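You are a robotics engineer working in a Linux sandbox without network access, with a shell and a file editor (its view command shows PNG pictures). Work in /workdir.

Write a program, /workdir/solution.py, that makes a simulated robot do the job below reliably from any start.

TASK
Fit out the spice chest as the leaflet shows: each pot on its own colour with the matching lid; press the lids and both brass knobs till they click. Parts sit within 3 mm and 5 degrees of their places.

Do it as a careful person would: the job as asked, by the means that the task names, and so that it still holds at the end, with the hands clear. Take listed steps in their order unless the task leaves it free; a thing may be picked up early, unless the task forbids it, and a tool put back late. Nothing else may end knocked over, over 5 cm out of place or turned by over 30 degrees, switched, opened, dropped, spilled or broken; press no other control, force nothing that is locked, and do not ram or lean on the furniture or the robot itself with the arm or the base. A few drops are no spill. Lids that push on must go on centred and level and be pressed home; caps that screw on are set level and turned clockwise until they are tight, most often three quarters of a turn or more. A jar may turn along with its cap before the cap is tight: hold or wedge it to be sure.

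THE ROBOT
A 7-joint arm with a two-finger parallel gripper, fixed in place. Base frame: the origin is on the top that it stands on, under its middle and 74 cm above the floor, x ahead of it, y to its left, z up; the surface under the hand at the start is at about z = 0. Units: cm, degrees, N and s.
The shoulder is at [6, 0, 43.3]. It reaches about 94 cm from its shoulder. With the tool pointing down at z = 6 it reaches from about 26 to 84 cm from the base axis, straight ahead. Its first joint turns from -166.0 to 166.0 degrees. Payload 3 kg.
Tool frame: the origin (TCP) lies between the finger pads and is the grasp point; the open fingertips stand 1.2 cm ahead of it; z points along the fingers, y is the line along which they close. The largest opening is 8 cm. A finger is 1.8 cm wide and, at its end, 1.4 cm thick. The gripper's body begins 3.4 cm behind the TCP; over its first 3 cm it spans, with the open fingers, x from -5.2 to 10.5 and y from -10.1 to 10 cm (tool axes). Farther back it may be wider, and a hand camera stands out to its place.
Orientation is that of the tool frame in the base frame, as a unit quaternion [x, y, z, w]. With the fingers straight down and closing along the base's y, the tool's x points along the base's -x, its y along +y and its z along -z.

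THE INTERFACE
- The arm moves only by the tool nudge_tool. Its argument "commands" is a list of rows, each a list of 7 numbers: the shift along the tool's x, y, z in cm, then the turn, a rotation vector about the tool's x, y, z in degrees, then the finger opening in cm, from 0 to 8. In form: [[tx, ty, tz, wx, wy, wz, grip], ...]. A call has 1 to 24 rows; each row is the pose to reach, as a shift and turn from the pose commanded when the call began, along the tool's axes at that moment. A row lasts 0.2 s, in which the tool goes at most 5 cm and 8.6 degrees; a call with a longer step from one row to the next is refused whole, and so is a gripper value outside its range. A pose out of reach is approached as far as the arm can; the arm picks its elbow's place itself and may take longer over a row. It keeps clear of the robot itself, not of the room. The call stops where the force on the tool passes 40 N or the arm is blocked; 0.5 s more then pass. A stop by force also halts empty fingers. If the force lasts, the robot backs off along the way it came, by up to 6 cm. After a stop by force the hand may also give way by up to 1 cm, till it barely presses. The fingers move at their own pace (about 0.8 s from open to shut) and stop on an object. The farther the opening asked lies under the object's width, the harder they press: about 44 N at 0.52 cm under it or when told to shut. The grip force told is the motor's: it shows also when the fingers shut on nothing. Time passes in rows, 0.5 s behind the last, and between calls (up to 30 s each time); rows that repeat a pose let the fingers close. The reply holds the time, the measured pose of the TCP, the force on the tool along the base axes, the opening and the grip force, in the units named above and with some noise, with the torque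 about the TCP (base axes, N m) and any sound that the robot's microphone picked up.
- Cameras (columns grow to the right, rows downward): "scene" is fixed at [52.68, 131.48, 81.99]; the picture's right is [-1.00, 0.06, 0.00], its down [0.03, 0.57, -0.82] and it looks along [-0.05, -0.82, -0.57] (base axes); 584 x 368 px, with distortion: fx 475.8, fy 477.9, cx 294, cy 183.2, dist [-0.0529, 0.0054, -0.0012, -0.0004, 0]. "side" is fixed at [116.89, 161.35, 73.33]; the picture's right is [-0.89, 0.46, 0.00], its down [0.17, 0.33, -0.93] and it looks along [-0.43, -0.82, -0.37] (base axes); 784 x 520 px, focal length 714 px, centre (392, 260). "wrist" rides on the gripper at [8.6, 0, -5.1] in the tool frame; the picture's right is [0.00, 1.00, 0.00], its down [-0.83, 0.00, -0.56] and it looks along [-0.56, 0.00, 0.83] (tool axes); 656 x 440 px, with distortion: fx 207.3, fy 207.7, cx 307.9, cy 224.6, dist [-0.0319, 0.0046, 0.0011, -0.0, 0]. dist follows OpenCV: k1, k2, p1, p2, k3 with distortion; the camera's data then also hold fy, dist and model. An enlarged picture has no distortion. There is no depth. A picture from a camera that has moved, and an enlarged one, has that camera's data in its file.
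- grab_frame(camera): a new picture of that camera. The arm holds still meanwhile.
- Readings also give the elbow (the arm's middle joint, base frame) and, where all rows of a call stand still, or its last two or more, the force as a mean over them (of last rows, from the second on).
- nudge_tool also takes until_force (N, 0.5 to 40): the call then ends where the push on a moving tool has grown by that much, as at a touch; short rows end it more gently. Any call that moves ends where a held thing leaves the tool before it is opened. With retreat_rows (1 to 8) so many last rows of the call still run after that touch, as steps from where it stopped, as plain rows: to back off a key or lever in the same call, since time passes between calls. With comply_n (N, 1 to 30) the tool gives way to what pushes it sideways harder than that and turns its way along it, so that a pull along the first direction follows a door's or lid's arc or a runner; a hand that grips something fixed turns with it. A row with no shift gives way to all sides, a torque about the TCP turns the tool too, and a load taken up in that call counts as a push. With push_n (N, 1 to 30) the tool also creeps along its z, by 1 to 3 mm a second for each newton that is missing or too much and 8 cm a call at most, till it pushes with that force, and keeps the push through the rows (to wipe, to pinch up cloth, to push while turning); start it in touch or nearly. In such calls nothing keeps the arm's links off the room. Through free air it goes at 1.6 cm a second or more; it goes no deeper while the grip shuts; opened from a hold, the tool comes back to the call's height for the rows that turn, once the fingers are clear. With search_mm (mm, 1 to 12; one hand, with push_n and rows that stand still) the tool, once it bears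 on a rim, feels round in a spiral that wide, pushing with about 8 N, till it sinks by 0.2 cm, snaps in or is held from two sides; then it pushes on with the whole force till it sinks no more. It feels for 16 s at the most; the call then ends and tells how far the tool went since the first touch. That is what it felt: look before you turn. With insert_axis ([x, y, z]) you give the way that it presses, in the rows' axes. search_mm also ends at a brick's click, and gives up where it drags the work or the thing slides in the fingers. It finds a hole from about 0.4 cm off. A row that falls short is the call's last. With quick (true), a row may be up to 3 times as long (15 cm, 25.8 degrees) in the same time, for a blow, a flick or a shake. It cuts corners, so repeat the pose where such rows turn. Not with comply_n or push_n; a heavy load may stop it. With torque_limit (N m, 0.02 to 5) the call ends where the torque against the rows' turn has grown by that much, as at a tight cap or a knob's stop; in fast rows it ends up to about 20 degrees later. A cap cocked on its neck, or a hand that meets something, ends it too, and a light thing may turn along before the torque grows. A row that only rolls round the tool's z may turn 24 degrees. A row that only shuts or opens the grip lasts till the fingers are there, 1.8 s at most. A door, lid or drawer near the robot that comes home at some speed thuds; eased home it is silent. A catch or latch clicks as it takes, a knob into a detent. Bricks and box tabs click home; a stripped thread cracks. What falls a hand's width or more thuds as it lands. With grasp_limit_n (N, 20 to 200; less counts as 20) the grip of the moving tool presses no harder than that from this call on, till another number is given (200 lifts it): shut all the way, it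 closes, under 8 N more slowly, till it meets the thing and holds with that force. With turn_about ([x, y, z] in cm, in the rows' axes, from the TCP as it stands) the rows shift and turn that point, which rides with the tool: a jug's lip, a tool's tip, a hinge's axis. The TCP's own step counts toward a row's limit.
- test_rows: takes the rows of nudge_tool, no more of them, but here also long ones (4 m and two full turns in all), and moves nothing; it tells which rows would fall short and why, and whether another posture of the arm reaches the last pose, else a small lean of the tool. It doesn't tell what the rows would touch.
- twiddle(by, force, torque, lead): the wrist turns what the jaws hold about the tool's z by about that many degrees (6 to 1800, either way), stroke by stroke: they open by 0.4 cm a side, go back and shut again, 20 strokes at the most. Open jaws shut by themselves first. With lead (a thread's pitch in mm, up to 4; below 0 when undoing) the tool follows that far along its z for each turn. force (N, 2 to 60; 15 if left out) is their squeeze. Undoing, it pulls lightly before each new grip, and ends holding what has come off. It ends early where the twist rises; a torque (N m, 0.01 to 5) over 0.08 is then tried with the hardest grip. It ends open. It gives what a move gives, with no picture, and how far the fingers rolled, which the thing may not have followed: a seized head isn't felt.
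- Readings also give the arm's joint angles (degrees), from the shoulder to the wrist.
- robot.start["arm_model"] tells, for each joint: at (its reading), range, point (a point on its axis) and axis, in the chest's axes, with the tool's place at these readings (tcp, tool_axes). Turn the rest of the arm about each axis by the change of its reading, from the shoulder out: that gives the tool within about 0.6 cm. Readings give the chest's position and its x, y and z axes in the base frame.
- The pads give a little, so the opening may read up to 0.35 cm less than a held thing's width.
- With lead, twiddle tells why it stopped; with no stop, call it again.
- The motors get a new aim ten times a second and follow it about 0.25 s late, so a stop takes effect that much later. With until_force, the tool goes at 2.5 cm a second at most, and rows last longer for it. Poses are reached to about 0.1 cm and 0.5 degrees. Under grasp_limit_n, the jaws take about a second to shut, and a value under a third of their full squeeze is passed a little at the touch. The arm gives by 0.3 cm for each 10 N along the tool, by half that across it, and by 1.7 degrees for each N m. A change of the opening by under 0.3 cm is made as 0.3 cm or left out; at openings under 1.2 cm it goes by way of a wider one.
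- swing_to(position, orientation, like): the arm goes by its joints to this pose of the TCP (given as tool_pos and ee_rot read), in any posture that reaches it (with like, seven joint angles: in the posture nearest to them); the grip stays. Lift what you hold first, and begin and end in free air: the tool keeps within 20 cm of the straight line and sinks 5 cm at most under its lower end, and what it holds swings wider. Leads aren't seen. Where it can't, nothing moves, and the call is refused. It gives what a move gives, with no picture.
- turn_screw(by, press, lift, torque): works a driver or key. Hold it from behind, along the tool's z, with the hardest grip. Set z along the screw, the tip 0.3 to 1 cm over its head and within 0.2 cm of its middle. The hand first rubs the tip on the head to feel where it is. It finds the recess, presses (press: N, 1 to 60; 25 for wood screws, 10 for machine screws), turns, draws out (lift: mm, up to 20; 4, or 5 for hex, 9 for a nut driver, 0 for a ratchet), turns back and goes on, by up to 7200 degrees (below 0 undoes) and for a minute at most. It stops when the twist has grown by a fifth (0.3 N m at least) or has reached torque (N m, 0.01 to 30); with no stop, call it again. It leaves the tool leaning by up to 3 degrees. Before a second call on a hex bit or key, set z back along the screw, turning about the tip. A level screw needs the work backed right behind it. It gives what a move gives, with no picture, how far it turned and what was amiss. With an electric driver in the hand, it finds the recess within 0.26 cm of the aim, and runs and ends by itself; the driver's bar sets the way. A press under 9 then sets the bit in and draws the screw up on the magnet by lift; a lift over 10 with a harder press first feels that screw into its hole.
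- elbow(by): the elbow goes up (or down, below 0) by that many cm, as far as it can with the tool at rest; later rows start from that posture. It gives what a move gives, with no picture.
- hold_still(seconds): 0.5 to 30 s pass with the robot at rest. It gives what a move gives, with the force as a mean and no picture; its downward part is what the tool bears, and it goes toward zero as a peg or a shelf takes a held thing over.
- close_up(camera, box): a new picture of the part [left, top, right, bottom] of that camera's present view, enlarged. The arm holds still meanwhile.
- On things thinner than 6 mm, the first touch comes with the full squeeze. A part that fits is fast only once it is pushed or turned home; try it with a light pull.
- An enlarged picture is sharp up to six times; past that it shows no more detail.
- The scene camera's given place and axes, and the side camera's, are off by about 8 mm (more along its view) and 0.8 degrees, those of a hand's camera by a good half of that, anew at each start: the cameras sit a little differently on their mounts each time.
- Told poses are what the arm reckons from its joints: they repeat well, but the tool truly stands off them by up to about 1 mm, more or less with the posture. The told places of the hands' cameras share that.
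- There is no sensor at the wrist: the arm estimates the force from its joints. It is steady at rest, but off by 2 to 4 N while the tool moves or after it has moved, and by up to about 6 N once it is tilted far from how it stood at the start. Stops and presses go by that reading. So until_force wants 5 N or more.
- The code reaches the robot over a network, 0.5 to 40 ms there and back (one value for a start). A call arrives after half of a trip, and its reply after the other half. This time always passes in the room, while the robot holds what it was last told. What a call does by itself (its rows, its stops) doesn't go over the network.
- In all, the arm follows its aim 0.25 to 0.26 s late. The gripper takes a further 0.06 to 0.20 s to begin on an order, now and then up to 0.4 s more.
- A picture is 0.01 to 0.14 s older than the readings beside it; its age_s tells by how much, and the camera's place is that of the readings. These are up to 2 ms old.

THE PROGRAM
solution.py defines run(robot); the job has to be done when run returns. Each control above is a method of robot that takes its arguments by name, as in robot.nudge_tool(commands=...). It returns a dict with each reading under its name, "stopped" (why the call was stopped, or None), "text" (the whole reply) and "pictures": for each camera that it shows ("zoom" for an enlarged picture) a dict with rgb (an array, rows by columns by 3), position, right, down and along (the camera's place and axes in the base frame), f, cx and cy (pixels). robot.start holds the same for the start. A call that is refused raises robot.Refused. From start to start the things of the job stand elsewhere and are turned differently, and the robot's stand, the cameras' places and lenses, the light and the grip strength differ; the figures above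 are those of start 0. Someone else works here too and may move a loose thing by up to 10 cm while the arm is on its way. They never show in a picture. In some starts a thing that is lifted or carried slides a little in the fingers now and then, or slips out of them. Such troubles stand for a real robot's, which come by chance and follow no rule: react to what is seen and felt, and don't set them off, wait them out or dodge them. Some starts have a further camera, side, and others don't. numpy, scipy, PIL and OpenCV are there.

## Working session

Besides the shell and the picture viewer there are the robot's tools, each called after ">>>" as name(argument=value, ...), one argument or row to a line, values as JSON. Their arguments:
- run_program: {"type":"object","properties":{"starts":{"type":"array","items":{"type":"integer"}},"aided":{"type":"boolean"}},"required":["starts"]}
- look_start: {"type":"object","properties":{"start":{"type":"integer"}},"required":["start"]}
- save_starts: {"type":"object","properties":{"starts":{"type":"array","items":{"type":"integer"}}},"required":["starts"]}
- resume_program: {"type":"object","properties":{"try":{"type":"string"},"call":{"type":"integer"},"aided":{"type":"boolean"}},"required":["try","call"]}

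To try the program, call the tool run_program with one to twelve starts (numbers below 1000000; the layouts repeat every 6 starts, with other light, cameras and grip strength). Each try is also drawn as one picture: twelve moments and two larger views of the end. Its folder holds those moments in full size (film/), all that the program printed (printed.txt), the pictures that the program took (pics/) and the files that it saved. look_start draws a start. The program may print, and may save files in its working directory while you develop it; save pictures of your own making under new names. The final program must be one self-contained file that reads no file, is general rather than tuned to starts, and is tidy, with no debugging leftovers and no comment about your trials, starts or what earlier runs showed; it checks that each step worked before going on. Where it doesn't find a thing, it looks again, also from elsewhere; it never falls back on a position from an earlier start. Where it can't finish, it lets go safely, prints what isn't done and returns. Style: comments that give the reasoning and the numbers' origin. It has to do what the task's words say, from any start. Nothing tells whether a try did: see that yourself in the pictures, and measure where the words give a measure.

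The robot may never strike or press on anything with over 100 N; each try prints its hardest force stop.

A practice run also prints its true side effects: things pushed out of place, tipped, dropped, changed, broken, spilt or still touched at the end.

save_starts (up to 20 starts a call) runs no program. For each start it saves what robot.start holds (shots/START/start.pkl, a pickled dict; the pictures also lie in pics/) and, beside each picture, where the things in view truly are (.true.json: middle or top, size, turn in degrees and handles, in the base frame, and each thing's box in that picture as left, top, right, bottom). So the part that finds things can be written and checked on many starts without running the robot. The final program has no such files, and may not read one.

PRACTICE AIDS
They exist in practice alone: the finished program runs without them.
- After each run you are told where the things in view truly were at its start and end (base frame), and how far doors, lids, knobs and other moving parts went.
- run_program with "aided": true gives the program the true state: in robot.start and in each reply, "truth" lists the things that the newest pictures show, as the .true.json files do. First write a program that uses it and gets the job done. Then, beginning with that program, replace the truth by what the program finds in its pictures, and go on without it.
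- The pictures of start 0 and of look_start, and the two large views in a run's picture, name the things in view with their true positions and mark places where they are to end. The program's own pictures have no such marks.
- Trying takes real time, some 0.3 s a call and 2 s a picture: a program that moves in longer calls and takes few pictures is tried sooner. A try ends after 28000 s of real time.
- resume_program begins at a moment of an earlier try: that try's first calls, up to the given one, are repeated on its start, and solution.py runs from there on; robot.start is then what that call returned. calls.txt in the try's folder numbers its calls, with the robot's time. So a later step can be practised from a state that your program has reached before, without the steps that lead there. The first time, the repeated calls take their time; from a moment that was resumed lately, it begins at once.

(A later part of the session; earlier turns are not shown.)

View /workdir/pics/a.png

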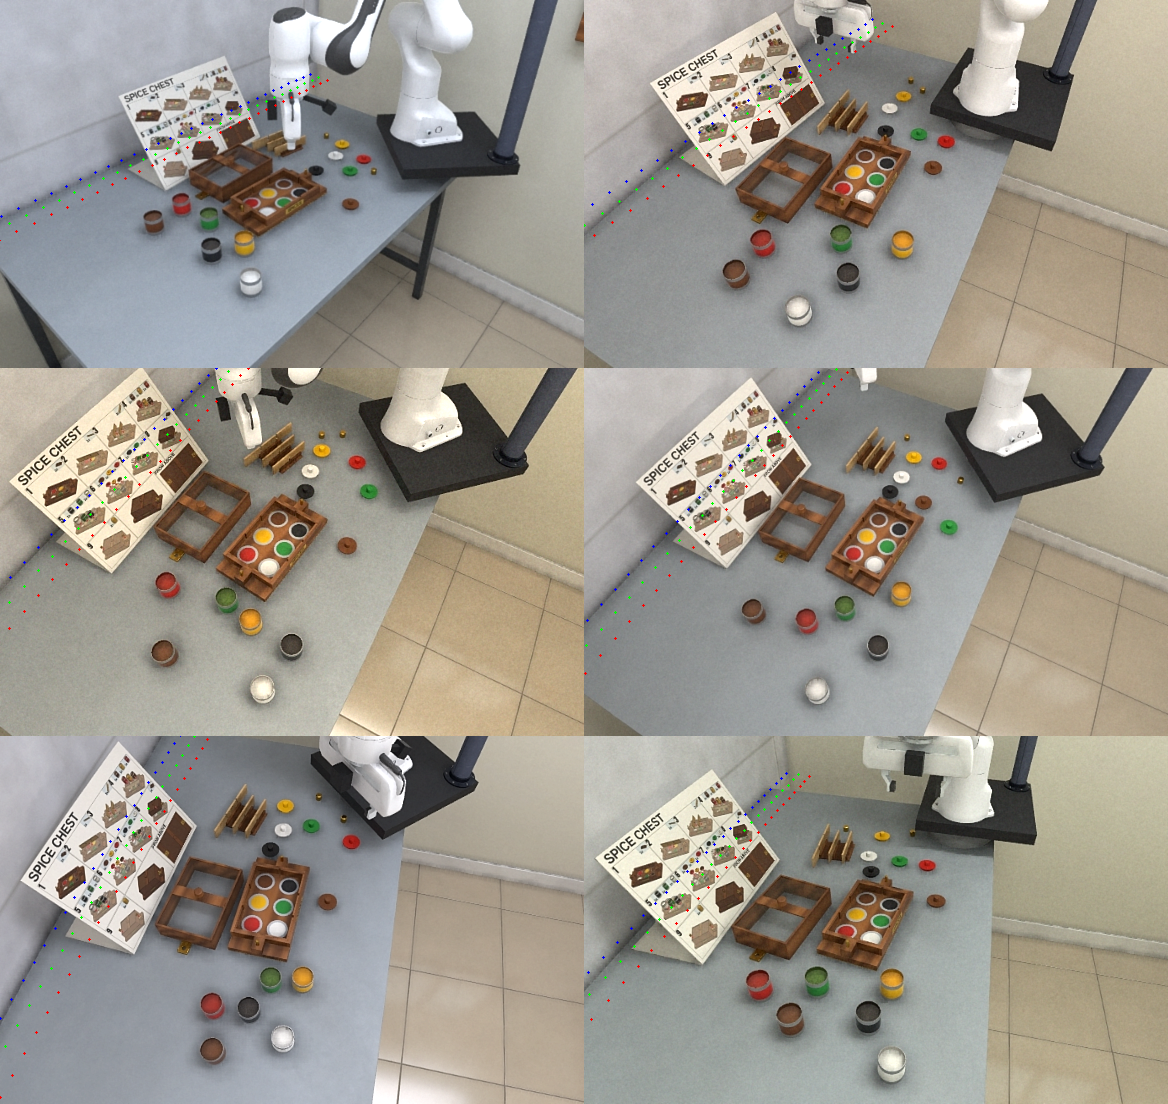

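```bash
cd /workdir && wc -l src/*.py && cat build.sh && cat src/a_geom.py
```

```text
  354 src/a_geom.py
  350 src/b_vision.py
  195 src/c_arm.py
  301 src/d_scene.py
  404 src/e_job.py
  126 src/f_job.py
 1730 total
#!/bin/bash
# build.sh [final]
cd /workdir; cat src/*.py > solution.py; [ "$1" = final ] || cat dev/wrap.py $1 >> solution.py; python3 -m py_compile solution.py && wc -l solution.py
"""Fits out the spice chest in the leaflet's order: dividers, pots, lids, cover, brass knobs.

Each thing is known by its shape. The same shape is matched to the edges in the hand camera's
pictures (on the table, in the fingers and in the chest) and keeps the hand clear of it.
Units are cm, degrees and N. A pose is a 4 x 4 matrix in the base frame.
"""
from collections import Counter
from functools import lru_cache
from typing import NamedTuple

import cv2
import numpy as np
from scipy.optimize import least_squares, linear_sum_assignment
from scipy.spatial.distance import cdist
from scipy.spatial.transform import Rotation

# ---------------------------------------------------------------------------------- geometry

UP = np.array([0.0, 0.0, 1.0])
norm = np.linalg.norm


def frame(shift=(0, 0, 0), turn=(0, 0, 0)):
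    """The pose with this origin and this rotation vector."""
    pose = np.eye(4)
    pose[:3, :3] = cv2.Rodrigues(np.radians(np.array(turn, float)))[0]
    pose[:3, 3] = shift
    return pose


def upright(x, y, z=0.0, yaw=0.0):
    return frame((x, y, z), (0, 0, yaw))


def hand_pose(point, yaw, lean=0.0):
    """The tool pointing down, its camera looking towards `yaw`; a lean lifts the camera's side."""
    return frame(point, (0, 0, yaw)) @ frame(turn=(0, 180 + lean, 0))


def raised(pose, by):
    return frame((0, 0, by)) @ pose


def inverse(pose):
    return np.linalg.inv(pose)


def apply(pose, points):
    return np.asarray(points, float) @ pose[:3, :3].T + pose[:3, 3]


def offset(first, second):
    """Shift and rotation vector that lead from the first pose to the second, in the first's axes."""
    step = inverse(first) @ second
    return np.r_[step[:3, 3], Rotation.from_matrix(step[:3, :3]).as_rotvec(degrees=True)]


def wrap(angle, period=360.0):
    return (angle + period / 2) % period - period / 2


def heading(vector):
    return np.degrees(np.arctan2(vector[1], vector[0]))


def toward(angle):
    return np.array([np.cos(np.radians(angle)), np.sin(np.radians(angle)), 0.0])


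def yaw_of(pose):
    """Heading of a pose, taken from its y axis, which stays level when the hand leans."""
    return heading(pose[:3, 1]) - 90


def tilt_of(pose):
    return np.degrees(np.arccos(np.clip(pose[2, 2], -1, 1)))


def apart(first, second):
    """Level distance between two poses."""
    return norm(first[:2, 3] - second[:2, 3])


def is_near(first, second):
    """Whether two poses agree to 5 mm or 5 degrees, which is less than the open fingers leave free."""
    return norm(offset(first, second) / (1, 1, 1, 10, 10, 10)) < 0.5


def spaced(low, high, step):
    return np.linspace(low, high, int(np.ceil((high - low) / step)) + 1)


def around(radius, step):
    """Level shifts in a honeycomb of that radius, the shortest first."""
    counts = range(-int(2 * radius / step), int(2 * radius / step) + 1)
    shifts = [step * (i * toward(0) + j * toward(60)) for i in counts for j in counts]
    return sorted((shift for shift in shifts if norm(shift) < 1.001 * radius), key=norm)


# ------------------------------------------------------------------------------------ shapes

class Solid:
    """A box or an upright cylinder, given by its extents along the axes of `pose`."""

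    def __init__(self, x, y, z, is_round=False, pose=np.eye(4)):
        low, high = np.sort([x, y, z], axis=1).T
        self.half = (high - low) / 2
        self.pose = pose @ frame((low + high) / 2)
        self.back = inverse(self.pose)
        self.is_round = is_round

    def distance(self, points):
        local = apply(self.back, points)
        over = np.abs(local) - self.half
        if self.is_round:
            over = np.c_[norm(local[:, :2], axis=1) - self.half[0], over[:, 2]]
        return norm(np.maximum(over, 0), axis=1) + np.minimum(over.max(axis=1), 0)

    def hides(self, points, eye, grown):
        """Which sight lines pass through the solid, grown by that much on all sides."""
        start, half = apply(self.back, eye), self.half + grown
        ray = apply(self.back, points) - start + 1e-9
        ends = np.stack([(-half - start) / ray, (half - start) / ray])
        enter, leave = ends.min(axis=0).max(axis=1), ends.max(axis=0).min(axis=1)
        if self.is_round:
            square, along = (ray[:, :2] ** 2).sum(axis=1), ray[:, :2] @ start[:2]
            root = np.sqrt(np.maximum(along ** 2 - square * (start[:2] @ start[:2] - half[0] ** 2), 0))
            enter = np.maximum(enter, (-along - root) / square)
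            leave = np.minimum(leave, (-along + root) / square)
        return (enter > 0) & (enter < np.minimum(leave, 1))

    def skin(self, step):
        """Points all over the surface."""
        grid = np.stack(np.meshgrid(*[spaced(-h, h, step) for h in self.half]), -1).reshape(-1, 3)
        grid = grid[np.isclose(np.abs(grid), self.half).any(axis=1)]
        if self.is_round:
            grid[:, :2] /= np.maximum(norm(grid[:, :2], axis=1) / self.half[0], 1)[:, None]
        return apply(self.pose, grid)


def block(half_x, half_y, low, high):
    return Solid((-half_x, half_x), (-half_y, half_y), (low, high))


def cylinder(radius, low, high, x=0.0, y=0.0):
    return Solid((x - radius, x + radius), (y - radius, y + radius), (low, high), is_round=True)


def line(start, end, step=0.5):
    """An edge, as rows of a point and the edge's direction there."""
    start, span = np.array(start, float), np.subtract(end, start)
    count = max(3, int(norm(span) / step))
    points = start + span * ((np.arange(count) + 1) / (count + 1))[:, None]
    return np.c_[points, np.tile(span / norm(span), (count, 1))]


def chain(corners, z, step=0.5):
    return np.vstack([line((*a, z), (*b, z), step) for a, b in zip(corners, corners[1:])])


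def rectangle(left, right, near, far, z, step=0.5):
    return chain([(left, near), (right, near), (right, far), (left, far), (left, near)], z, step)


def ring(radius, z, x=0.0, y=0.0, count=48):
    angle = np.arange(count) * 2 * np.pi / count
    cos, sin = np.cos(angle), np.sin(angle)
    return np.c_[x + radius * cos, y + radius * sin, np.full(count, z), -sin, cos, np.zeros(count)]


def moved(pose, edges):
    return np.c_[apply(pose, edges[:, :3]), edges[:, 3:] @ pose[:3, :3].T]


class Shape:
    """A thing's solids and edges, about the middle of its foot.

    The edges at height `key` are its plainest outline from above. It looks the same after a
    turn by `period`; 0 stands for a round thing. Where the outline tells little from afar, `patch`
    gives a mix of red, green and blue, points where that is strong and points where it is weak.
    """

    def __init__(self, solids, edges=(), key=0.0, period=0, grain=0.8, patch=None):
        self.solids, self.key, self.period, self.patch = solids, key, period, patch
        self.edges = np.vstack([np.empty((0, 6)), *edges])
        self.skin = np.vstack([solid.skin(grain) for solid in solids])
        self.height = self.skin[:, 2].max()
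        self.radius = norm(self.skin[:, :2], axis=1).max()

    def middle(self, pose):
        return apply(pose, self.height / 2 * UP)

    def lowest(self, pose):
        return apply(pose, self.skin)[:, 2].min()

    def lying(self, pitch=0.0, roll=0.0):
        """Its pose on the table, with its middle over the origin, when it is tipped by these angles."""
        pose = frame(turn=(0, pitch, 0)) @ frame(turn=(roll, 0, 0)) @ frame(-self.height / 2 * UP)
        return raised(pose, -self.lowest(pose))

    def distance(self, pose, points):
        local = apply(inverse(pose), points)
        return np.min([solid.distance(local) for solid in self.solids], axis=0)

    def hides(self, pose, points, eye, grown):
        points, eye = apply(inverse(pose), points), apply(inverse(pose), eye)
        return np.any([solid.hides(points, eye, grown) for solid in self.solids], axis=0)

    def outline(self, pose, eye):
        """The edges that show from `eye`, with the cylinders' sides, in the base frame."""
        edges, local = [self.edges], apply(inverse(pose), eye)
        for solid in self.solids:
            middle, (radius, _, half) = solid.pose[:3, 3], solid.half
            away = norm((local - middle)[:2])
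            # From nearly overhead a cylinder's sides shrink to nothing.
            if solid.is_round and half > 0.4 and away > radius + 0.25 * abs(local[2]):
                for sign in (-1, 1):
                    angle = heading(local - middle) + sign * np.degrees(np.arccos(radius / away))
                    side = middle + radius * toward(angle)
                    edges.append(line(side - half * UP, side + half * UP, half / 4))
        edges = moved(pose, np.vstack(edges))
        return edges[~self.hides(pose, edges[:, :3], eye, -0.02)]


def nearest(shape, pose, other):
    """Of the poses in which the shape looks the same, the one that is turned most like the other."""
    turn = yaw_of(other) - yaw_of(pose)
    return pose @ upright(0, 0, 0, turn - wrap(turn, shape.period) if shape.period else turn)


class Thing:
    """A shape at a pose; the pose is None while it isn't known."""

    def __init__(self, shape, pose=None, name=""):
        self.shape, self.pose, self.name = shape, pose, name
        self.riders = []                      # the things that move with it
        self.lost_at = None                   # where it was before it went missing
        self.fallen = False                   # whether it may lie any way up, or on something

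    def shift_to(self, pose):
        for rider in self.riders:
            rider.pose = pose @ inverse(self.pose) @ rider.pose
        self.pose = pose

    @property
    def skin(self):
        return apply(self.pose, self.shape.skin)

    @property
    def middle(self):
        return self.shape.middle(self.pose)

    def distance(self, points):
        return self.shape.distance(self.pose, points)


# The kit's sizes were measured in enlarged pictures that were rectified to the parts' faces.
SIDES = (-1, 1)
PITCH = 6.5                                   # from one compartment to the next
SPOTS = [(x * PITCH, y * PITCH / 2) for x in (-1, 0, 1) for y in SIDES]
FLOOR, WALL_TOP = 2.0, 4.2                    # heights in the base
PIN_X, PIN_HEIGHT = 12.5, 1.4                 # the pins: from the base's middle, and over the cover's tabs
DIVIDER_HEIGHT, RACK_FLOOR = 3.2, 0.5         # the dividers wait upright in a rack
POT_HEIGHT, PLUG = 5.0, 0.6                   # a lid's plug goes that deep into its pot
TAB = 0.4                                     # thickness of the cover's tabs, on which the knobs sit


def base_shape():
    solids = [block(13.8, 7.35, 0, FLOOR)]
    edges = [rectangle(-10.6, 10.6, -7.35, 7.35, WALL_TOP), rectangle(-9.5, 9.5, -6.25, 6.25, WALL_TOP)]
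    edges += [ring(radius, FLOOR + 0.02, x, y, 32) for x, y in SPOTS for radius in (2.0, 2.6)]
    for s in SIDES:
        solids += [Solid((9.5 * s, 10.6 * s), (-7.35, 7.35), (0, WALL_TOP)),
                   Solid((-10.6, 10.6), (6.25 * s, 7.35 * s), (0, WALL_TOP)),
                   Solid((10.0 * s, 13.8 * s), (-1.3, 1.3), (0, WALL_TOP))]
        edges += [chain([(10.6 * s, -w), (13.8 * s, -w), (13.8 * s, w), (10.6 * s, w)], z, step)
                  for w, z, step in ((1.3, WALL_TOP, 0.25), (7.35, FLOOR, 0.5))]
    return Shape(solids, edges, WALL_TOP, 180)


def divider_shape(half, notches, notch_heights):
    """A board 0.5 thick, with notches 0.6 wide that go half way through its height."""
    z = DIVIDER_HEIGHT
    cuts = [x + 0.3 * s for x in notches for s in SIDES]
    ends = [-half, *(cuts if z in notch_heights else ()), half]            # of the top's stretches
    edges = [line((x, -0.2, z), (x, 0.2, z), 0.06) for x in ends]
    edges += [line((half * s, -0.2, 0), (half * s, 0.2, 0), 0.06) for s in SIDES]
    for y in (-0.25, 0.25):
        edges += [line((a, y, z), (b, y, z), 0.25) for a, b in zip(ends[::2], ends[1::2])]
        edges += [line((-half, y, 0), (half, y, 0), 0.6)] + [line((half * s, y, 0), (half * s, y, z), 0.3) for s in SIDES]
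        edges += [line(*((x, y, height) for height in notch_heights), 0.2) for x in cuts]
    return Shape([block(half, 0.25, 0, z)], edges, z, 180)


def cover_shape():
    solids = [block(1.4, 7.35, 5.0, 5.4), cylinder(1.1, 5.4, 7.7)]
    edges = [rectangle(-10.6, 10.6, -7.35, 7.35, 5.4)]
    for s in SIDES:
        solids += [Solid((1.4 * s, 10.6 * s), (-7.35, 7.35), (0, 5.4)),
                   Solid((10.6 * s, 13.8 * s), (-1.3, 1.3), (0, TAB))]
        edges += [rectangle(1.4 * s, 10.1 * s, -6.85, 6.85, 5.4), ring(0.5, TAB, PIN_X * s, count=8),
                  chain([(10.6 * s, -1.3), (13.8 * s, -1.3), (13.8 * s, 1.3), (10.6 * s, 1.3)], TAB)]
    return Shape(solids, edges, 5.4, 180)


def leaflet_shape():
    """A sheet of 42 x 31 that leans back by 30 degrees, with its dark "from above" panel."""
    sheet = frame(turn=(60, 0, 0))
    edges = [rectangle(-21, 21, 0, 30.9, 0, 0.7), rectangle(6.3, 19.1, 1.45, 8.5, 0, 0.4)]
    solids = [Solid((-21, 21), (0, 30.9), (-0.5, 0), pose=sheet), Solid((-21, 21), (4, 18), (0, 5))]
    panel, paper = (moved(sheet, rectangle(6.3 - d, 19.1 + d, 1.45 - d, 8.5 + d, 0, 2.5))[:, :3] for d in (-0.8, 0.6))
    return Shape(solids, [moved(sheet, edge) for edge in edges], 0.0, 360, 3, ((0, -0.5, -0.5), panel, paper))


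@lru_cache(maxsize=None)
def hand_shape(opening):
    """The hand in the tool frame: body, wrist, the box on its back, the camera, the fingers."""
    solids = [block(2.0, 10.1, -6, -3.4), block(2.4, 10.3, -11.5, -6), cylinder(4.6, -24, -11),
              block(2.6, 9.2, -14.5, -11.5), Solid((-5.25, -2.4), (-1.7, 1.7), (-8.3, -4.4)),
              Solid((-1.3, 1.3), (-1.3, 1.3), (-1.3, 1.3), pose=frame((9.2, 0, -6.7), (0, -34, 0))),
              Solid((-3, 3), (-0.6, 0.6), (-0.5, 0.5), pose=frame((5.6, 0, -8.4), (0, -21, 0)))]
    for s in SIDES:
        pad = s * opening / 2
        solids += [Solid((-0.9, 0.9), (pad, pad + 1.4 * s), (-0.6, 1.2)),
                   Solid((-1.0, 1.0), (pad + 0.8 * s, pad + 2.0 * s), (-1.5, -0.6)),
                   Solid((-1.1, 1.1), (pad + 1.2 * s, pad + 2.6 * s), (-3.4, -1.5))]
    return Shape(solids)


BASE, COVER, LEAFLET = base_shape(), cover_shape(), leaflet_shape()
LONG, SHORT = DIVIDERS = divider_shape(9.85, (-3.25, 3.25), (1.6, 3.2)), divider_shape(6.6, (0,), (0, 1.6))
STRETCH = Shape([block(1, 0.25, 0, DIVIDER_HEIGHT)],                        # 2 cm of a divider's length
                [line((-1, y, z), (1, y, z), 0.06) for y in (-0.25, 0.25) for z in (0, DIVIDER_HEIGHT)], DIVIDER_HEIGHT)
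RACK = Shape([block(4.5, 2.0, 0, RACK_FLOOR)]                               # the part that holds one divider
             + [Solid((-4.5, 4.5), (0.32 * s, 0.92 * s), (0, 1.5)) for s in SIDES],
             [rectangle(-4.5, 4.5, 0.32 * s, 0.92 * s, 1.5) for s in SIDES])
POT = Shape([cylinder(2.2, 0, 0.25), cylinder(2.4, 0.25, POT_HEIGHT)],
            [ring(2.2, 0), ring(2.29, POT_HEIGHT)] + [ring(2.4, z) for z in (0.25, 1.2, 4.0, POT_HEIGHT)], POT_HEIGHT)
LID = Shape([cylinder(2.04, 0, PLUG), cylinder(2.45, PLUG, 0.9), cylinder(0.8, 0.9, 2.1)],
            [ring(1.94, 0), ring(2.04, 0), ring(2.45, PLUG), ring(2.45, 0.9, count=72),
             ring(0.8, 0.9, count=20), ring(0.7, 2.1, count=28)], 0.9)
PIN = Shape([cylinder(0.36, 0, 1.28), cylinder(0.28, 1.28, PIN_HEIGHT)],
            [ring(0.36, 1.28, count=12), ring(0.28, PIN_HEIGHT, count=24)], PIN_HEIGHT)
KNOB = Shape([cylinder(0.9, 0, 1.55), cylinder(0.7, 1.55, 1.75)],
             [ring(0.43, 0, count=16), ring(0.9, 0, count=32), ring(0.9, 1.55, count=32), ring(0.7, 1.75, count=32)], 1.55,
             patch=((0.5, 0.5, -1), ring(0.45, 1, count=6)[:, :3], ring(2.2, 1, count=16)[:, :3]))
# The robot's stand: a round foot, the plate that overhangs the table, the arm's foot and a post.
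STAND = Shape([cylinder(12.5, 0, 6.5), Solid((-19, 14.7), (-13.2, 21), (6.5, 10.3)),
               cylinder(8.8, 10, 43, 6), cylinder(3, 10, 120, -13, 17)], grain=10)

# The ways a part can come to lie on a level top, as pitch and roll. At 146 a lid rests on rim and knob.
LIES = {POT: [(0, 0), (90, 0), (180, 0)], KNOB: [(0, 0), (90, 0), (180, 0)], LID: [(0, 0), (146, 0), (180, 0)],
        LONG: [(0, 0), (0, 90), (0, -90), (90, 0), (-90, 0)], COVER: [(0, 0)]}
LIES[SHORT] = LIES[LONG]
```

```bash
cd /workdir && cat src/c_arm.py
```

```text
# --------------------------------------------------------------------------------------- arm

class Trouble(Exception):
    """A step didn't work out, but may be tried again."""


class Missing(Exception):
    """A part wasn't found from any outlook."""


class Arm:
    """The robot's controls, in terms of poses."""

    def __init__(self, robot):
        self.robot = robot
        model, chest = robot.start["arm_model"], np.array(robot.start["chest position"])
        self.zero, self.limits = np.array(model["at"]), np.array(model["range"])
        self.points = np.array(model["point"]) + chest
        self.axes = model["axis"] / norm(model["axis"], axis=1, keepdims=True)
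        self.tcp = frame(model["tcp"] + chest,
                         Rotation.from_matrix(np.transpose(model["tool_axes"])).as_rotvec(degrees=True))
        self.shoulder = self.points[0] * (1, 1, 0)
        self.clicked = False
        self.note(robot.start)
        self.grip = min(self.opening, 8.0)

    def note(self, reply, aim=None):
        """Keeps a reply's readings and the commanded pose, from which rows count. Tells whether the aim was reached."""
        self.pose = frame(reply["tool_pos"], Rotation.from_quat(reply["ee_rot"]).as_rotvec(degrees=True))
        self.joints, self.force = np.array(reply["joint angles"]), np.array(reply["force"])
        self.opening = reply["opening"]
        self.listen(reply)
        if "left the tool" in reply["text"]:       # the fingers may still be closing
            self.opening = self.robot.hold_still(seconds=1.5)["opening"]
        arrived = aim is not None and not reply["stopped"] and "out of reach" not in reply["text"]
        self.aim = aim if arrived else self.pose
        return arrived

    def listen(self, reply):
        self.clicked |= any(sound in str(reply.get("heard")) for sound in ("snap", "click"))

    def forward(self, joints):
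        """The tool's pose at these joint angles, with a point on each joint's axis and the axes."""
        link, points, axes = np.eye(4), [], []
        for point, axis, angle in zip(self.points, self.axes, joints - self.zero):
            points.append(apply(link, point))
            axes.append(link[:3, :3] @ axis)
            turn = frame(turn=axis * angle)
            turn[:3, 3] = point - turn[:3, :3] @ point
            link = link @ turn
        return link @ self.tcp, np.array(points), np.array(axes)

    def posture(self, pose):
        """Joint angles for a pose with the elbow up, or None where it is out of comfortable reach."""
        bearing = heading(pose[:3, 3] - self.shoulder)
        low, high = self.limits[:, 0] + 3, self.limits[:, 1] - 3
        low[3] = 32                            # the elbow is straight at 27, and near that it can't steer
        middle = self.limits[6].mean()
        joints = np.array([bearing, 20, 0, 120, 0, 40, middle + wrap(bearing - yaw_of(pose) - middle)])
        ease = np.array([1, 1, 0.2, 1, 1, 1, 1])           # the third joint would tip the elbow sideways
        for _ in range(40):
            tool, points, axes = self.forward(joints)
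            # A turn counts as the arc that it makes at the wrist's distance, 20 cm.
            miss = np.r_[pose[:3, 3] - tool[:3, 3], 20 * tool[:3, :3] @ np.radians(offset(tool, pose)[3:])]
            if norm(miss) < 0.02:
                return joints
            rates = np.r_[np.cross(axes, tool[:3, 3] - points).T, 20 * axes.T] * ease
            step = np.degrees(rates.T @ np.linalg.solve(rates @ rates.T + np.eye(6), miss)) * ease
            joints = np.clip(joints + step * min(1, 20 / np.abs(step).max()), low, high)
        return None

    def strain(self, pose):
        """How awkward a pose is. With the elbow nearly shut or the forearm twisted, the arm drifts into odd postures."""
        joints = self.posture(pose)
        if joints is None:
            return np.inf
        folded, twisted = max(0, joints[3] - 154) / 5, joints[4] / 30
        return folded ** 2 + twisted ** 2 + abs(joints[6] - self.limits[6].mean()) / 500

    def swing(self, pose, joints=None):
        """Goes to a pose by turning all joints evenly. Tells whether it got there."""
        joints = self.posture(pose) if joints is None else joints
        if joints is None:
            raise Trouble("it is out of reach")
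        halfway = (self.joints + joints) / 2
        # A wide arc would stray too far from the straight line, and be refused.
        if abs(joints[0] - self.joints[0]) > 70 and not self.swing(self.forward(halfway)[0], halfway):
            return False
        reply = self.robot.swing_to(position=pose[:3, 3].tolist(), like=joints.tolist(),
                                    orientation=Rotation.from_matrix(pose[:3, :3]).as_quat().tolist())
        return self.note(reply, pose)

    def rows(self, poses):
        return [[*offset(self.aim, pose).tolist(), float(self.grip)] for pose in poses]

    def move(self, *corners, pace=3.0, **options):
        """Goes through the poses in straight lines, by `pace` cm a row at most. Tells whether it got there."""
        path = []
        for start, end in zip((self.aim, *corners), corners):
            step = offset(start, end)
            count = int(max(norm(step[:3]) / pace, norm(step[3:]) / 7)) + 1
            path += [start @ frame(step[:3] * k / count, step[3:] * k / count) for k in range(1, count + 1)]
        for first in range(0, len(path), 24):
            poses = path[first:first + 24]
            if not self.note(self.robot.nudge_tool(commands=self.rows(poses), **options), poses[-1]):
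                return False
        return True

    def settle(self, pose):
        """Comes to a pose in free air. The joints stick in small steps, but come true to 0.2 mm out of a slow descent."""
        self.move(raised(pose, 0.5), pace=1.5)
        self.move(pose, pose, pace=0.1)
        self.aim = self.pose                   # so the next move makes good whatever is missing

    def can_reach(self, pose):
        return "would fall short" not in self.robot.test_rows(commands=self.rows([pose]))

    def set_grip(self, grip, **options):
        self.grip = grip
        return self.move(self.aim, **options)

    @property
    def hand(self):
        return Thing(hand_shape(round(self.opening, 1)), self.pose)


class Camera:
    """The hand camera. `error` leads from its told pose to its true one."""

    def __init__(self, arm):
        self.arm, self.error = arm, np.eye(4)
        self.whole = arm.robot.start["pictures"]["wrist"]
        self.told_mount = inverse(arm.pose) @ self.told(self.whole)

    @staticmethod
    def told(picture):
        axes = np.transpose([picture["right"], picture["down"], picture["along"]])
        return frame(picture["position"], Rotation.from_matrix(axes).as_rotvec(degrees=True))

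    @property
    def mount(self):
        return self.told_mount @ self.error

    @property
    def eye(self):
        return (self.arm.pose @ self.mount)[:3, 3]

    def look(self, points=None):
        """A new picture, enlarged to the points if any are given."""
        lens = Lens(self.whole, self.arm.pose @ self.mount)
        box = None
        if points is not None:
            pixels = lens.project(points)
            low, high = pixels.min(axis=0), pixels.max(axis=0)
            # Past six times an enlarged picture gains no detail.
            half = max(1.4 * ((high - low) / lens.size).max(), 1 / 6) * lens.size / 2
            if half[0] < 0.4 * lens.size[0]:
                middle = np.clip((low + high) / 2, half, lens.size - half)
                box = np.r_[middle - half, middle + half].astype(int).tolist()
        robot = self.arm.robot
        reply = robot.close_up(camera="wrist", box=box) if box else robot.grab_frame(camera="wrist")
        self.arm.listen(reply)
        picture = reply["pictures"]["zoom" if box else "wrist"]
        return View(picture, self.told(picture) @ self.error, self.arm.hand)

    def calibrate(self, sightings):
        """Finds the error that makes all views agree on one level base, and returns the base's pose.

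        Each sighting is a view and the pose that the base seemed to have in it.
        """
        points, start = BASE.edges[::12, :3], sightings[0][1]

        def base(values):
            return upright(*start[:2, 3], 0, yaw_of(start)) @ upright(*values[6:])

        def misses(values):
            rows = []
            for view, seeming in sightings:
                seen = apply(inverse(view.camera) @ seeming, points)
                due = apply(inverse(self.told(view.picture) @ frame(values[:3], values[3:6])) @ base(values), points)
                rows.append(seen / norm(seen, axis=1, keepdims=True) * norm(due, axis=1, keepdims=True) - due)
            return np.ravel(rows)

        def weighed(values):
            # A view is good to 0.4 mm, the camera's told pose to some 5 mm and half a degree, the table's height to 1 mm.
            return np.r_[misses(values) / 0.04 / len(points) ** 0.5,
                         values[:6] / (0.4, 0.4, 0.7, 0.45, 0.45, 0.45), values[8] / 0.1]

        values = least_squares(weighed, np.zeros(10)).x
        if misses(values).std() > 0.08:
            raise Trouble("the views of the base don't agree")
        self.error = frame(values[:3], values[3:6])
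        return base(values)
```

```bash
cd /workdir && cat src/d_scene.py
```

```text
# ------------------------------------------------------------------------------------- scene

# The leaflet's order of the colours, with each one's red, green and blue against a mid grey.
COLOURS = {"brown": (0.85, 0.5, 0.35), "yellow": (1.6, 1.15, 0.2), "red": (1.4, 0.3, 0.25),
           "black": (0.35, 0.35, 0.35), "green": (0.4, 0.85, 0.35), "white": (1.7, 1.6, 1.5)}

FACES = {POT: ring(1.5, 3.0), LID: ring(1.6, 0.9)}      # where a pot's or lid's colour is read

# Where the survey looks from: bearing from the work, distance from the shoulder's axis, lean.
# Far out it keeps to the work's own bearing, since walls may stand to either side.
OUTLOOKS = [(0, 48, 22), (8, 73, 12), (-35, 38, 30), (-70, 38, 30), (25, 38, 30), (-4, 74, 8),
            (0, 36, 40), (20, 70, 15), (-45, 45, 15), (65, 38, 30)]
OUTLOOK_HEIGHT = 31                           # over the leaflet's top, which is at 27


def tint(rgb, grey=1.0):
    """Brightness and two measures of hue against a grey; a sheen shortens these, but keeps their direction."""
    red, green, blue = np.log(np.divide(rgb, grey) + 0.1)
    hue = np.array([red - green, (red + green) / 2 - blue])
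    return np.r_[np.max([red, green, blue]), hue / (norm(hue) + 0.25)]


def name_colours(tints, colours):
    """The best way to give each tint another of the colours."""
    costs = [[norm(seen - tint(COLOURS[colour])) ** 2 for colour in colours] for seen in tints]
    return [colours[column] for column in linear_sum_assignment(costs)[1]]


def read_tint(view, pose, face, grey, lightness=1.0):
    """The tint of a face against the grey round it, which takes out the light's strength and cast."""
    face, grey = (np.median(view.colours(apply(pose, edges[:, :3])), axis=0) for edges in (face, grey))
    return tint(face, (grey + 1) / lightness)


def sight_base(view, middle, span):
    """The pose that the base seems to have to a camera that may sit 2 cm off along its view."""
    found = best(fit(view, BASE, guess, FREE, 0.8)
                 for foot in (-1.8, -0.9, 0, 0.9, 1.8) for guess in guesses(view, BASE, middle, span, foot, 2))
    if found.score:
        found = fit(view, BASE, found.pose, FREE, 0.3)
    return found.pose if found.score > PLAIN and found.shown > 0.6 else None


class Scene:
    """Where the things are, and the ways of finding that out."""

    def __init__(self, arm):
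        self.arm, self.camera = arm, Camera(arm)
        self.stand, self.leaflet = Thing(STAND, np.eye(4)), Thing(LEAFLET, name="leaflet")
        self.base, self.cover = Thing(BASE, name="base"), Thing(COVER, name="cover")
        self.dividers = [Thing(LONG, name="long divider"), Thing(SHORT, name="first short divider"),
                         Thing(SHORT, name="second short divider")]
        self.pots = {colour: Thing(POT, name=f"{colour} pot") for colour in COLOURS}
        self.lids = {colour: Thing(LID, name=f"{colour} lid") for colour in COLOURS}
        self.knobs = [Thing(KNOB, name="first knob"), Thing(KNOB, name="second knob")]
        self.pins = [Thing(PIN, name="pin"), Thing(PIN, name="pin")]
        # Large things come first, so that their details aren't taken for small ones.
        self.parts = [self.cover, *self.dividers, *self.lids.values(), *self.pots.values(), *self.knobs]
        self.things = [self.stand, self.base, *self.pins, self.leaflet, *self.parts]
        self.fitted = self.base.riders = [*self.pins]
        self.bearing, self.spots, self.racks = 0.0, {}, []
        self.tints = {}                       # of the pots and lids that are found but not yet told apart
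        self.ground = []                      # points at which something has stood on the table

    def known(self, *but):
        return [thing for thing in self.things if thing.pose is not None and thing not in but]

    def missing(self):
        return [thing for thing in self.things if thing.pose is None]

    def before(self, thing):
        """The things that may hide some of this one from the camera."""
        points, eye = thing.skin[::3], self.camera.eye
        return [other for other in self.known(thing) if other.shape.hides(other.pose, points, eye, 1.2).any()]

    def lose(self, thing):
        thing.lost_at, thing.pose = thing.middle, None
        self.tints.pop(thing, None)
        if thing in self.fitted:
            self.fitted.remove(thing)

    def lift(self, thing):
        """Notes that a thing leaves its place."""
        thing.fallen = False
        if thing in self.fitted:
            self.fitted.remove(thing)
        if not self.racks:                     # the rack is where the dividers stand till the first part is taken
            self.racks = [Thing(RACK, raised(divider.pose, -divider.pose[2, 3])) for divider in self.dividers]
            self.things += self.racks

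    def free_spots(self, thing):
        """A few roomy spots of bare table, the best first. There is table between any two things that stood on it."""
        points = np.array([(first + second) / 2 for first in self.ground for second in self.ground])
        room = np.min([other.distance(points) for other in self.known(thing)], axis=0)
        # A leaning hand takes up some 16 cm, and the arm is most at ease 45 cm from its shoulder.
        merit = np.minimum(room, 16) - ((norm(points - self.arm.shoulder, axis=1) - 45) / 8) ** 2
        spots = []
        for index in np.argsort(-merit):
            if merit[index] > merit.max() - 7 and all(apart(spot, frame(points[index])) > 7 for spot in spots):
                spots.append(frame(points[index]))
        return spots[:5]

    # Looking about

    def overlook(self, bearing, distance, lean):
        """Rises straight up, swings to an outlook and takes a picture there."""
        arm, bearing = self.arm, np.clip(bearing, -110, 110)       # the stand's post is at 138
        if arm.pose[2, 3] < OUTLOOK_HEIGHT - 1:
            arm.move(raised(arm.aim, OUTLOOK_HEIGHT - arm.aim[2, 3]))
        arm.swing(hand_pose(arm.shoulder + distance * toward(bearing) + OUTLOOK_HEIGHT * UP, bearing, lean))
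        return self.camera.look()

    def outlook_at(self, point, turn=0):
        """The outlook nearest to a point, or that many degrees round the shoulder from it."""
        away = (point - self.arm.shoulder)[:2]
        distance = np.clip(norm(away), 38, 73)
        return heading(away) + turn, distance, np.interp(distance, (38, 73), (30, 12))

    def outlooks(self):
        return [(self.bearing + turn, distance, lean) for turn, distance, lean in OUTLOOKS]

    def find_base(self):
        """A first sighting of the base; the search starts where the room's camera is aimed."""
        room = self.arm.robot.start["pictures"]["scene"]
        aim = room["position"] - room["along"] * room["position"][2] / room["along"][2]
        self.bearing = heading(aim - self.arm.shoulder)
        for outlook in self.outlooks():
            view = self.overlook(*outlook)
            pose = sight_base(view, view.eye, 28)
            if pose is not None:
                return view, pose
        raise Trouble("the base isn't to be seen")

    def calibrate(self):
        """Looks at the base from several sides. That shows how the camera sits, and the spots' colours."""
        def add(view):
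            pose = sight_base(view, self.base.middle, 3)
            if pose is not None:
                sightings.append((view, nearest(BASE, pose, self.base.pose)))
                self.base.pose = self.camera.calibrate(sightings)

        sightings = [self.find_base()]
        self.base.pose = self.camera.calibrate(sightings)
        middle = self.base.pose[:3, 3]
        self.bearing = heading(middle - self.arm.shoulder)
        for turn in (-18, 18):
            add(self.overlook(*self.outlook_at(middle, turn)))
        for turn, lean, height in ((0, 0, 16), (-80, 20, 19), (0, 34, 17), (80, 20, 19), (160, 10, 18)):
            self.arm.swing(hand_pose(middle + height * UP, self.bearing + turn, lean))
            add(self.camera.look(self.base.skin))
        if len(sightings) < 7:
            raise Trouble("the base isn't where it was")
        tints = [np.median([read_tint(view, pose, ring(1.3, FLOOR, *spot), ring(2.3, FLOOR, *spot), 1.2)
                            for view, pose in sightings], axis=0) for spot in SPOTS]
        self.spots = dict(zip(name_colours(tints, list(COLOURS)), SPOTS))
        for pin, side in zip(self.pins, SIDES):
            pin.pose = self.base.pose @ upright(side * PIN_X, 0, WALL_TOP + TAB)

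    # Finding things

    def has_room(self, thing, pose, gap):
        """Whether a thing at that pose would keep this far from all others."""
        points = apply(pose, [*thing.shape.skin, *(solid.pose[:3, 3] for solid in thing.shape.solids)])
        return all(other.distance(points).min() > gap for other in self.known(thing, *thing.riders)
                   if apart(pose, other.pose) < thing.shape.radius + other.shape.radius + 6)

    def enter(self, thing, pose, view):
        thing.pose = pose
        self.ground += [apply(pose, (side * thing.shape.skin[:, 0].max(), 0, 0)) * (1, 1, 0) for side in SIDES]
        if thing.shape in FACES:
            self.tints[thing] = read_tint(view, pose, FACES[thing.shape], ring(4.5, 0))

    def search(self, view, shape):
        """Finds missing things of one shape that stand in a picture; each is proved in an enlarged one."""
        foot = RACK_FLOOR if shape in DIVIDERS else 0
        reach, least_shown = (1.5, 0.4) if shape is LEAFLET else (0.5, 0.7)
        fits = [fit(view, shape, guess, STANDING, reach, self.known())
                for guess in guesses(view, shape, view.eye, 34, foot, 20, self.known())]
        for pose, score, shown in sorted(fits, key=lambda found: -found.score):
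            wanted = [thing for thing in self.missing() if thing.shape is shape]
            if wanted and score > 0.3 and shown > least_shown and self.has_room(wanted[0], pose, -0.15):
                close = self.camera.look(apply(pose, shape.skin))
                found = fit(close, shape, pose, others=self.known())
                if found.score > PLAIN:
                    self.enter(wanted[0], found.pose, close)

    def see_fallen(self, view, thing):
        """Fits a thing that may lie any way up. Most parts look much alike when turned over, so that is tried too."""
        shape, fits = thing.shape, []
        in_rack = any(rack.distance([thing.middle * (1, 1, 0)])[0] < 0.5 for rack in self.racks)
        for pose, doubt in ((thing.pose, 0), (thing.pose @ frame(shape.height * UP, (0, 180, 0)), 0.02)):
            free, resting = fit_fallen(view, shape, pose, RACK_FLOOR * in_rack, self.before(thing))
            log('   same' if not doubt else '   turned', 'v%d' % view.n, 'free', P(free.pose), '%.2f' % free.score, 'rest', P(resting.pose), '%.2f' % resting.score)
            fits.append(resting._replace(score=resting.score - doubt))
            if shape.lowest(free.pose) > -1 and not self.has_room(thing, free.pose, 1.2):      # it may be propped up
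                fits.append(free._replace(score=free.score - doubt - 0.05))
        return best(fits)

    def prove_fallen(self, shape, pose):
        """Fits a fallen shape anew in an enlarged picture. The known things lend it no edges."""
        thing = Thing(shape, pose)
        found = discounted(self.see_fallen(self.camera.look(thing.skin).ignore(self.known()), thing))
        log('FALLEN', P(found.pose), 's%.2f v%.2f' % found[1:])
        return found

    def search_fallen(self, shape, middle):
        """The best fit of a shape that lies any way up within 9 cm of a point, on the table or on other things."""
        spots = np.array([middle + shift + floor * UP for shift in around(6, 5.7) for floor in (0, 2.5, 5, 7.5)])
        gaps = [spots[:, 2]] + [thing.distance(spots) for thing in self.known(self.stand, self.leaflet)]
        view = self.camera.look(middle + ring(6 + 0.7 * shape.radius, 3)[:, :3]).ignore(self.known())
        found = best(discounted(fit(view, shape, pose, TUMBLED, 0.6, self.before(Thing(shape, pose))))
                     for pose in fallen_guesses(view, shape, spots[np.min(gaps, axis=0) < 2.4], 3.3))
        return self.prove_fallen(shape, found.pose) if found.score > 0.35 else found

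    def recover(self, thing):
        """Looks for a thing round where it was lost, then everywhere. A find has to hold from a second outlook."""
        thing.fallen, middle = True, thing.lost_at * (1, 1, 0)
        for outlook in [self.outlook_at(middle, turn) for turn in (0, -20, 20)] + self.outlooks():
            view, found = self.overlook(*outlook), best([])
            self.review(view)
            for place in middle + around(120, 15):
                if found.score < SURE and norm((place - view.eye)[:2]) < 28 and view.shows(place[None])[0]:
                    found = best([found, self.search_fallen(thing.shape, place)])
            if found.score > FAINT:
                self.overlook(*max((self.outlook_at(found.pose[:3, 3], turn) for turn in (-8, 8)),
                                   key=lambda other: abs(other[0] - outlook[0])))
                found = self.prove_fallen(thing.shape, found.pose)
            if found.score > PLAIN:
                self.enter(thing, found.pose, self.camera.look(apply(found.pose, thing.shape.skin)))
                return

    def tell_apart(self, kind):
        """Pots and lids are entered as they come; comparing them all tells best which is which."""
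        colours = [colour for colour, thing in kind.items() if thing.pose is None or thing in self.tints]
        found = [(self.tints.pop(thing), thing.pose, thing.fallen) for thing in kind.values() if thing in self.tints]
        for colour in colours:
            kind[colour].pose = None
        for colour, (_, pose, fallen) in zip(name_colours([row[0] for row in found], colours) if found else (), found):
            kind[colour].pose, kind[colour].fallen = pose, fallen

    def survey(self):
        """Looks for all that is missing, from one outlook after another."""
        for thing in self.missing():
            if thing.fallen:
                self.recover(thing)
        for outlook in 2 * self.outlooks():
            if self.missing():
                view = self.overlook(*outlook)
                self.review(view)
                for shape in dict.fromkeys(thing.shape for thing in self.missing()):
                    self.search(view, shape)
        for thing in self.missing():
            if thing.lost_at is not None and not thing.fallen:     # it may have been knocked over
                self.recover(thing)
        self.tell_apart(self.pots)
        self.tell_apart(self.lids)
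        if self.missing():
            raise Missing(f"the {self.missing()[0].name} isn't to be seen")

    # Keeping track

    def locate(self, thing, give=STANDING):
        """Corrects a thing's pose from a new picture. False if that ought to show it there, but doesn't."""
        view = self.camera.look(thing.skin)
        if thing.fallen:
            found = self.see_fallen(view, thing)
        else:
            found = best_fit(view, thing.shape, thing.pose, give, 0.8, self.before(thing))
        if found.score > FAINT:
            thing.shift_to(found.pose)
        return found.score > FAINT or found.shown <= HIDDEN

    def review(self, view):
        """Strikes out the loose parts that a picture ought to show but doesn't."""
        for thing in self.known(*self.fitted):
            if thing in self.parts and apart(thing.pose, view.camera) < 30:
                found = fit(view, thing.shape, thing.pose, others=self.before(thing))
                if found.shown > 0.8 and found.score < FAINT and not self.locate(thing):
                    self.lose(thing)

    def confirm(self, thing):
        """Makes sure that a thing stands level in the chest, and notes exactly where."""
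        if not self.locate(thing):
            thing.fallen = True
            self.lose(thing)
            raise Trouble(f"the {thing.name} doesn't sit in its place")

    def inspect(self):
        """Looks from above where the chest stands now, and whether its pots and lids still sit in it."""
        top = self.cover if self.cover in self.fitted else self.base
        view = self.overlook(*self.outlook_at(top.middle))
        found = best(fit(view, top.shape, guess, reach=0.8)
                     for guess in [top.pose, *guesses(view, top.shape, top.middle, 14, top.pose[2, 3], 3)])
        self.base.shift_to(nearest(top.shape, found.pose, top.pose) @ inverse(top.pose) @ self.base.pose)
        if not self.locate(top):
            raise Trouble("the chest isn't where it was")
        closed = [pot for lid in self.lids.values() for pot in lid.riders]
        for thing in [thing for thing in self.fitted if thing.shape in FACES and thing not in closed and top is self.base]:
            self.confirm(thing)
```

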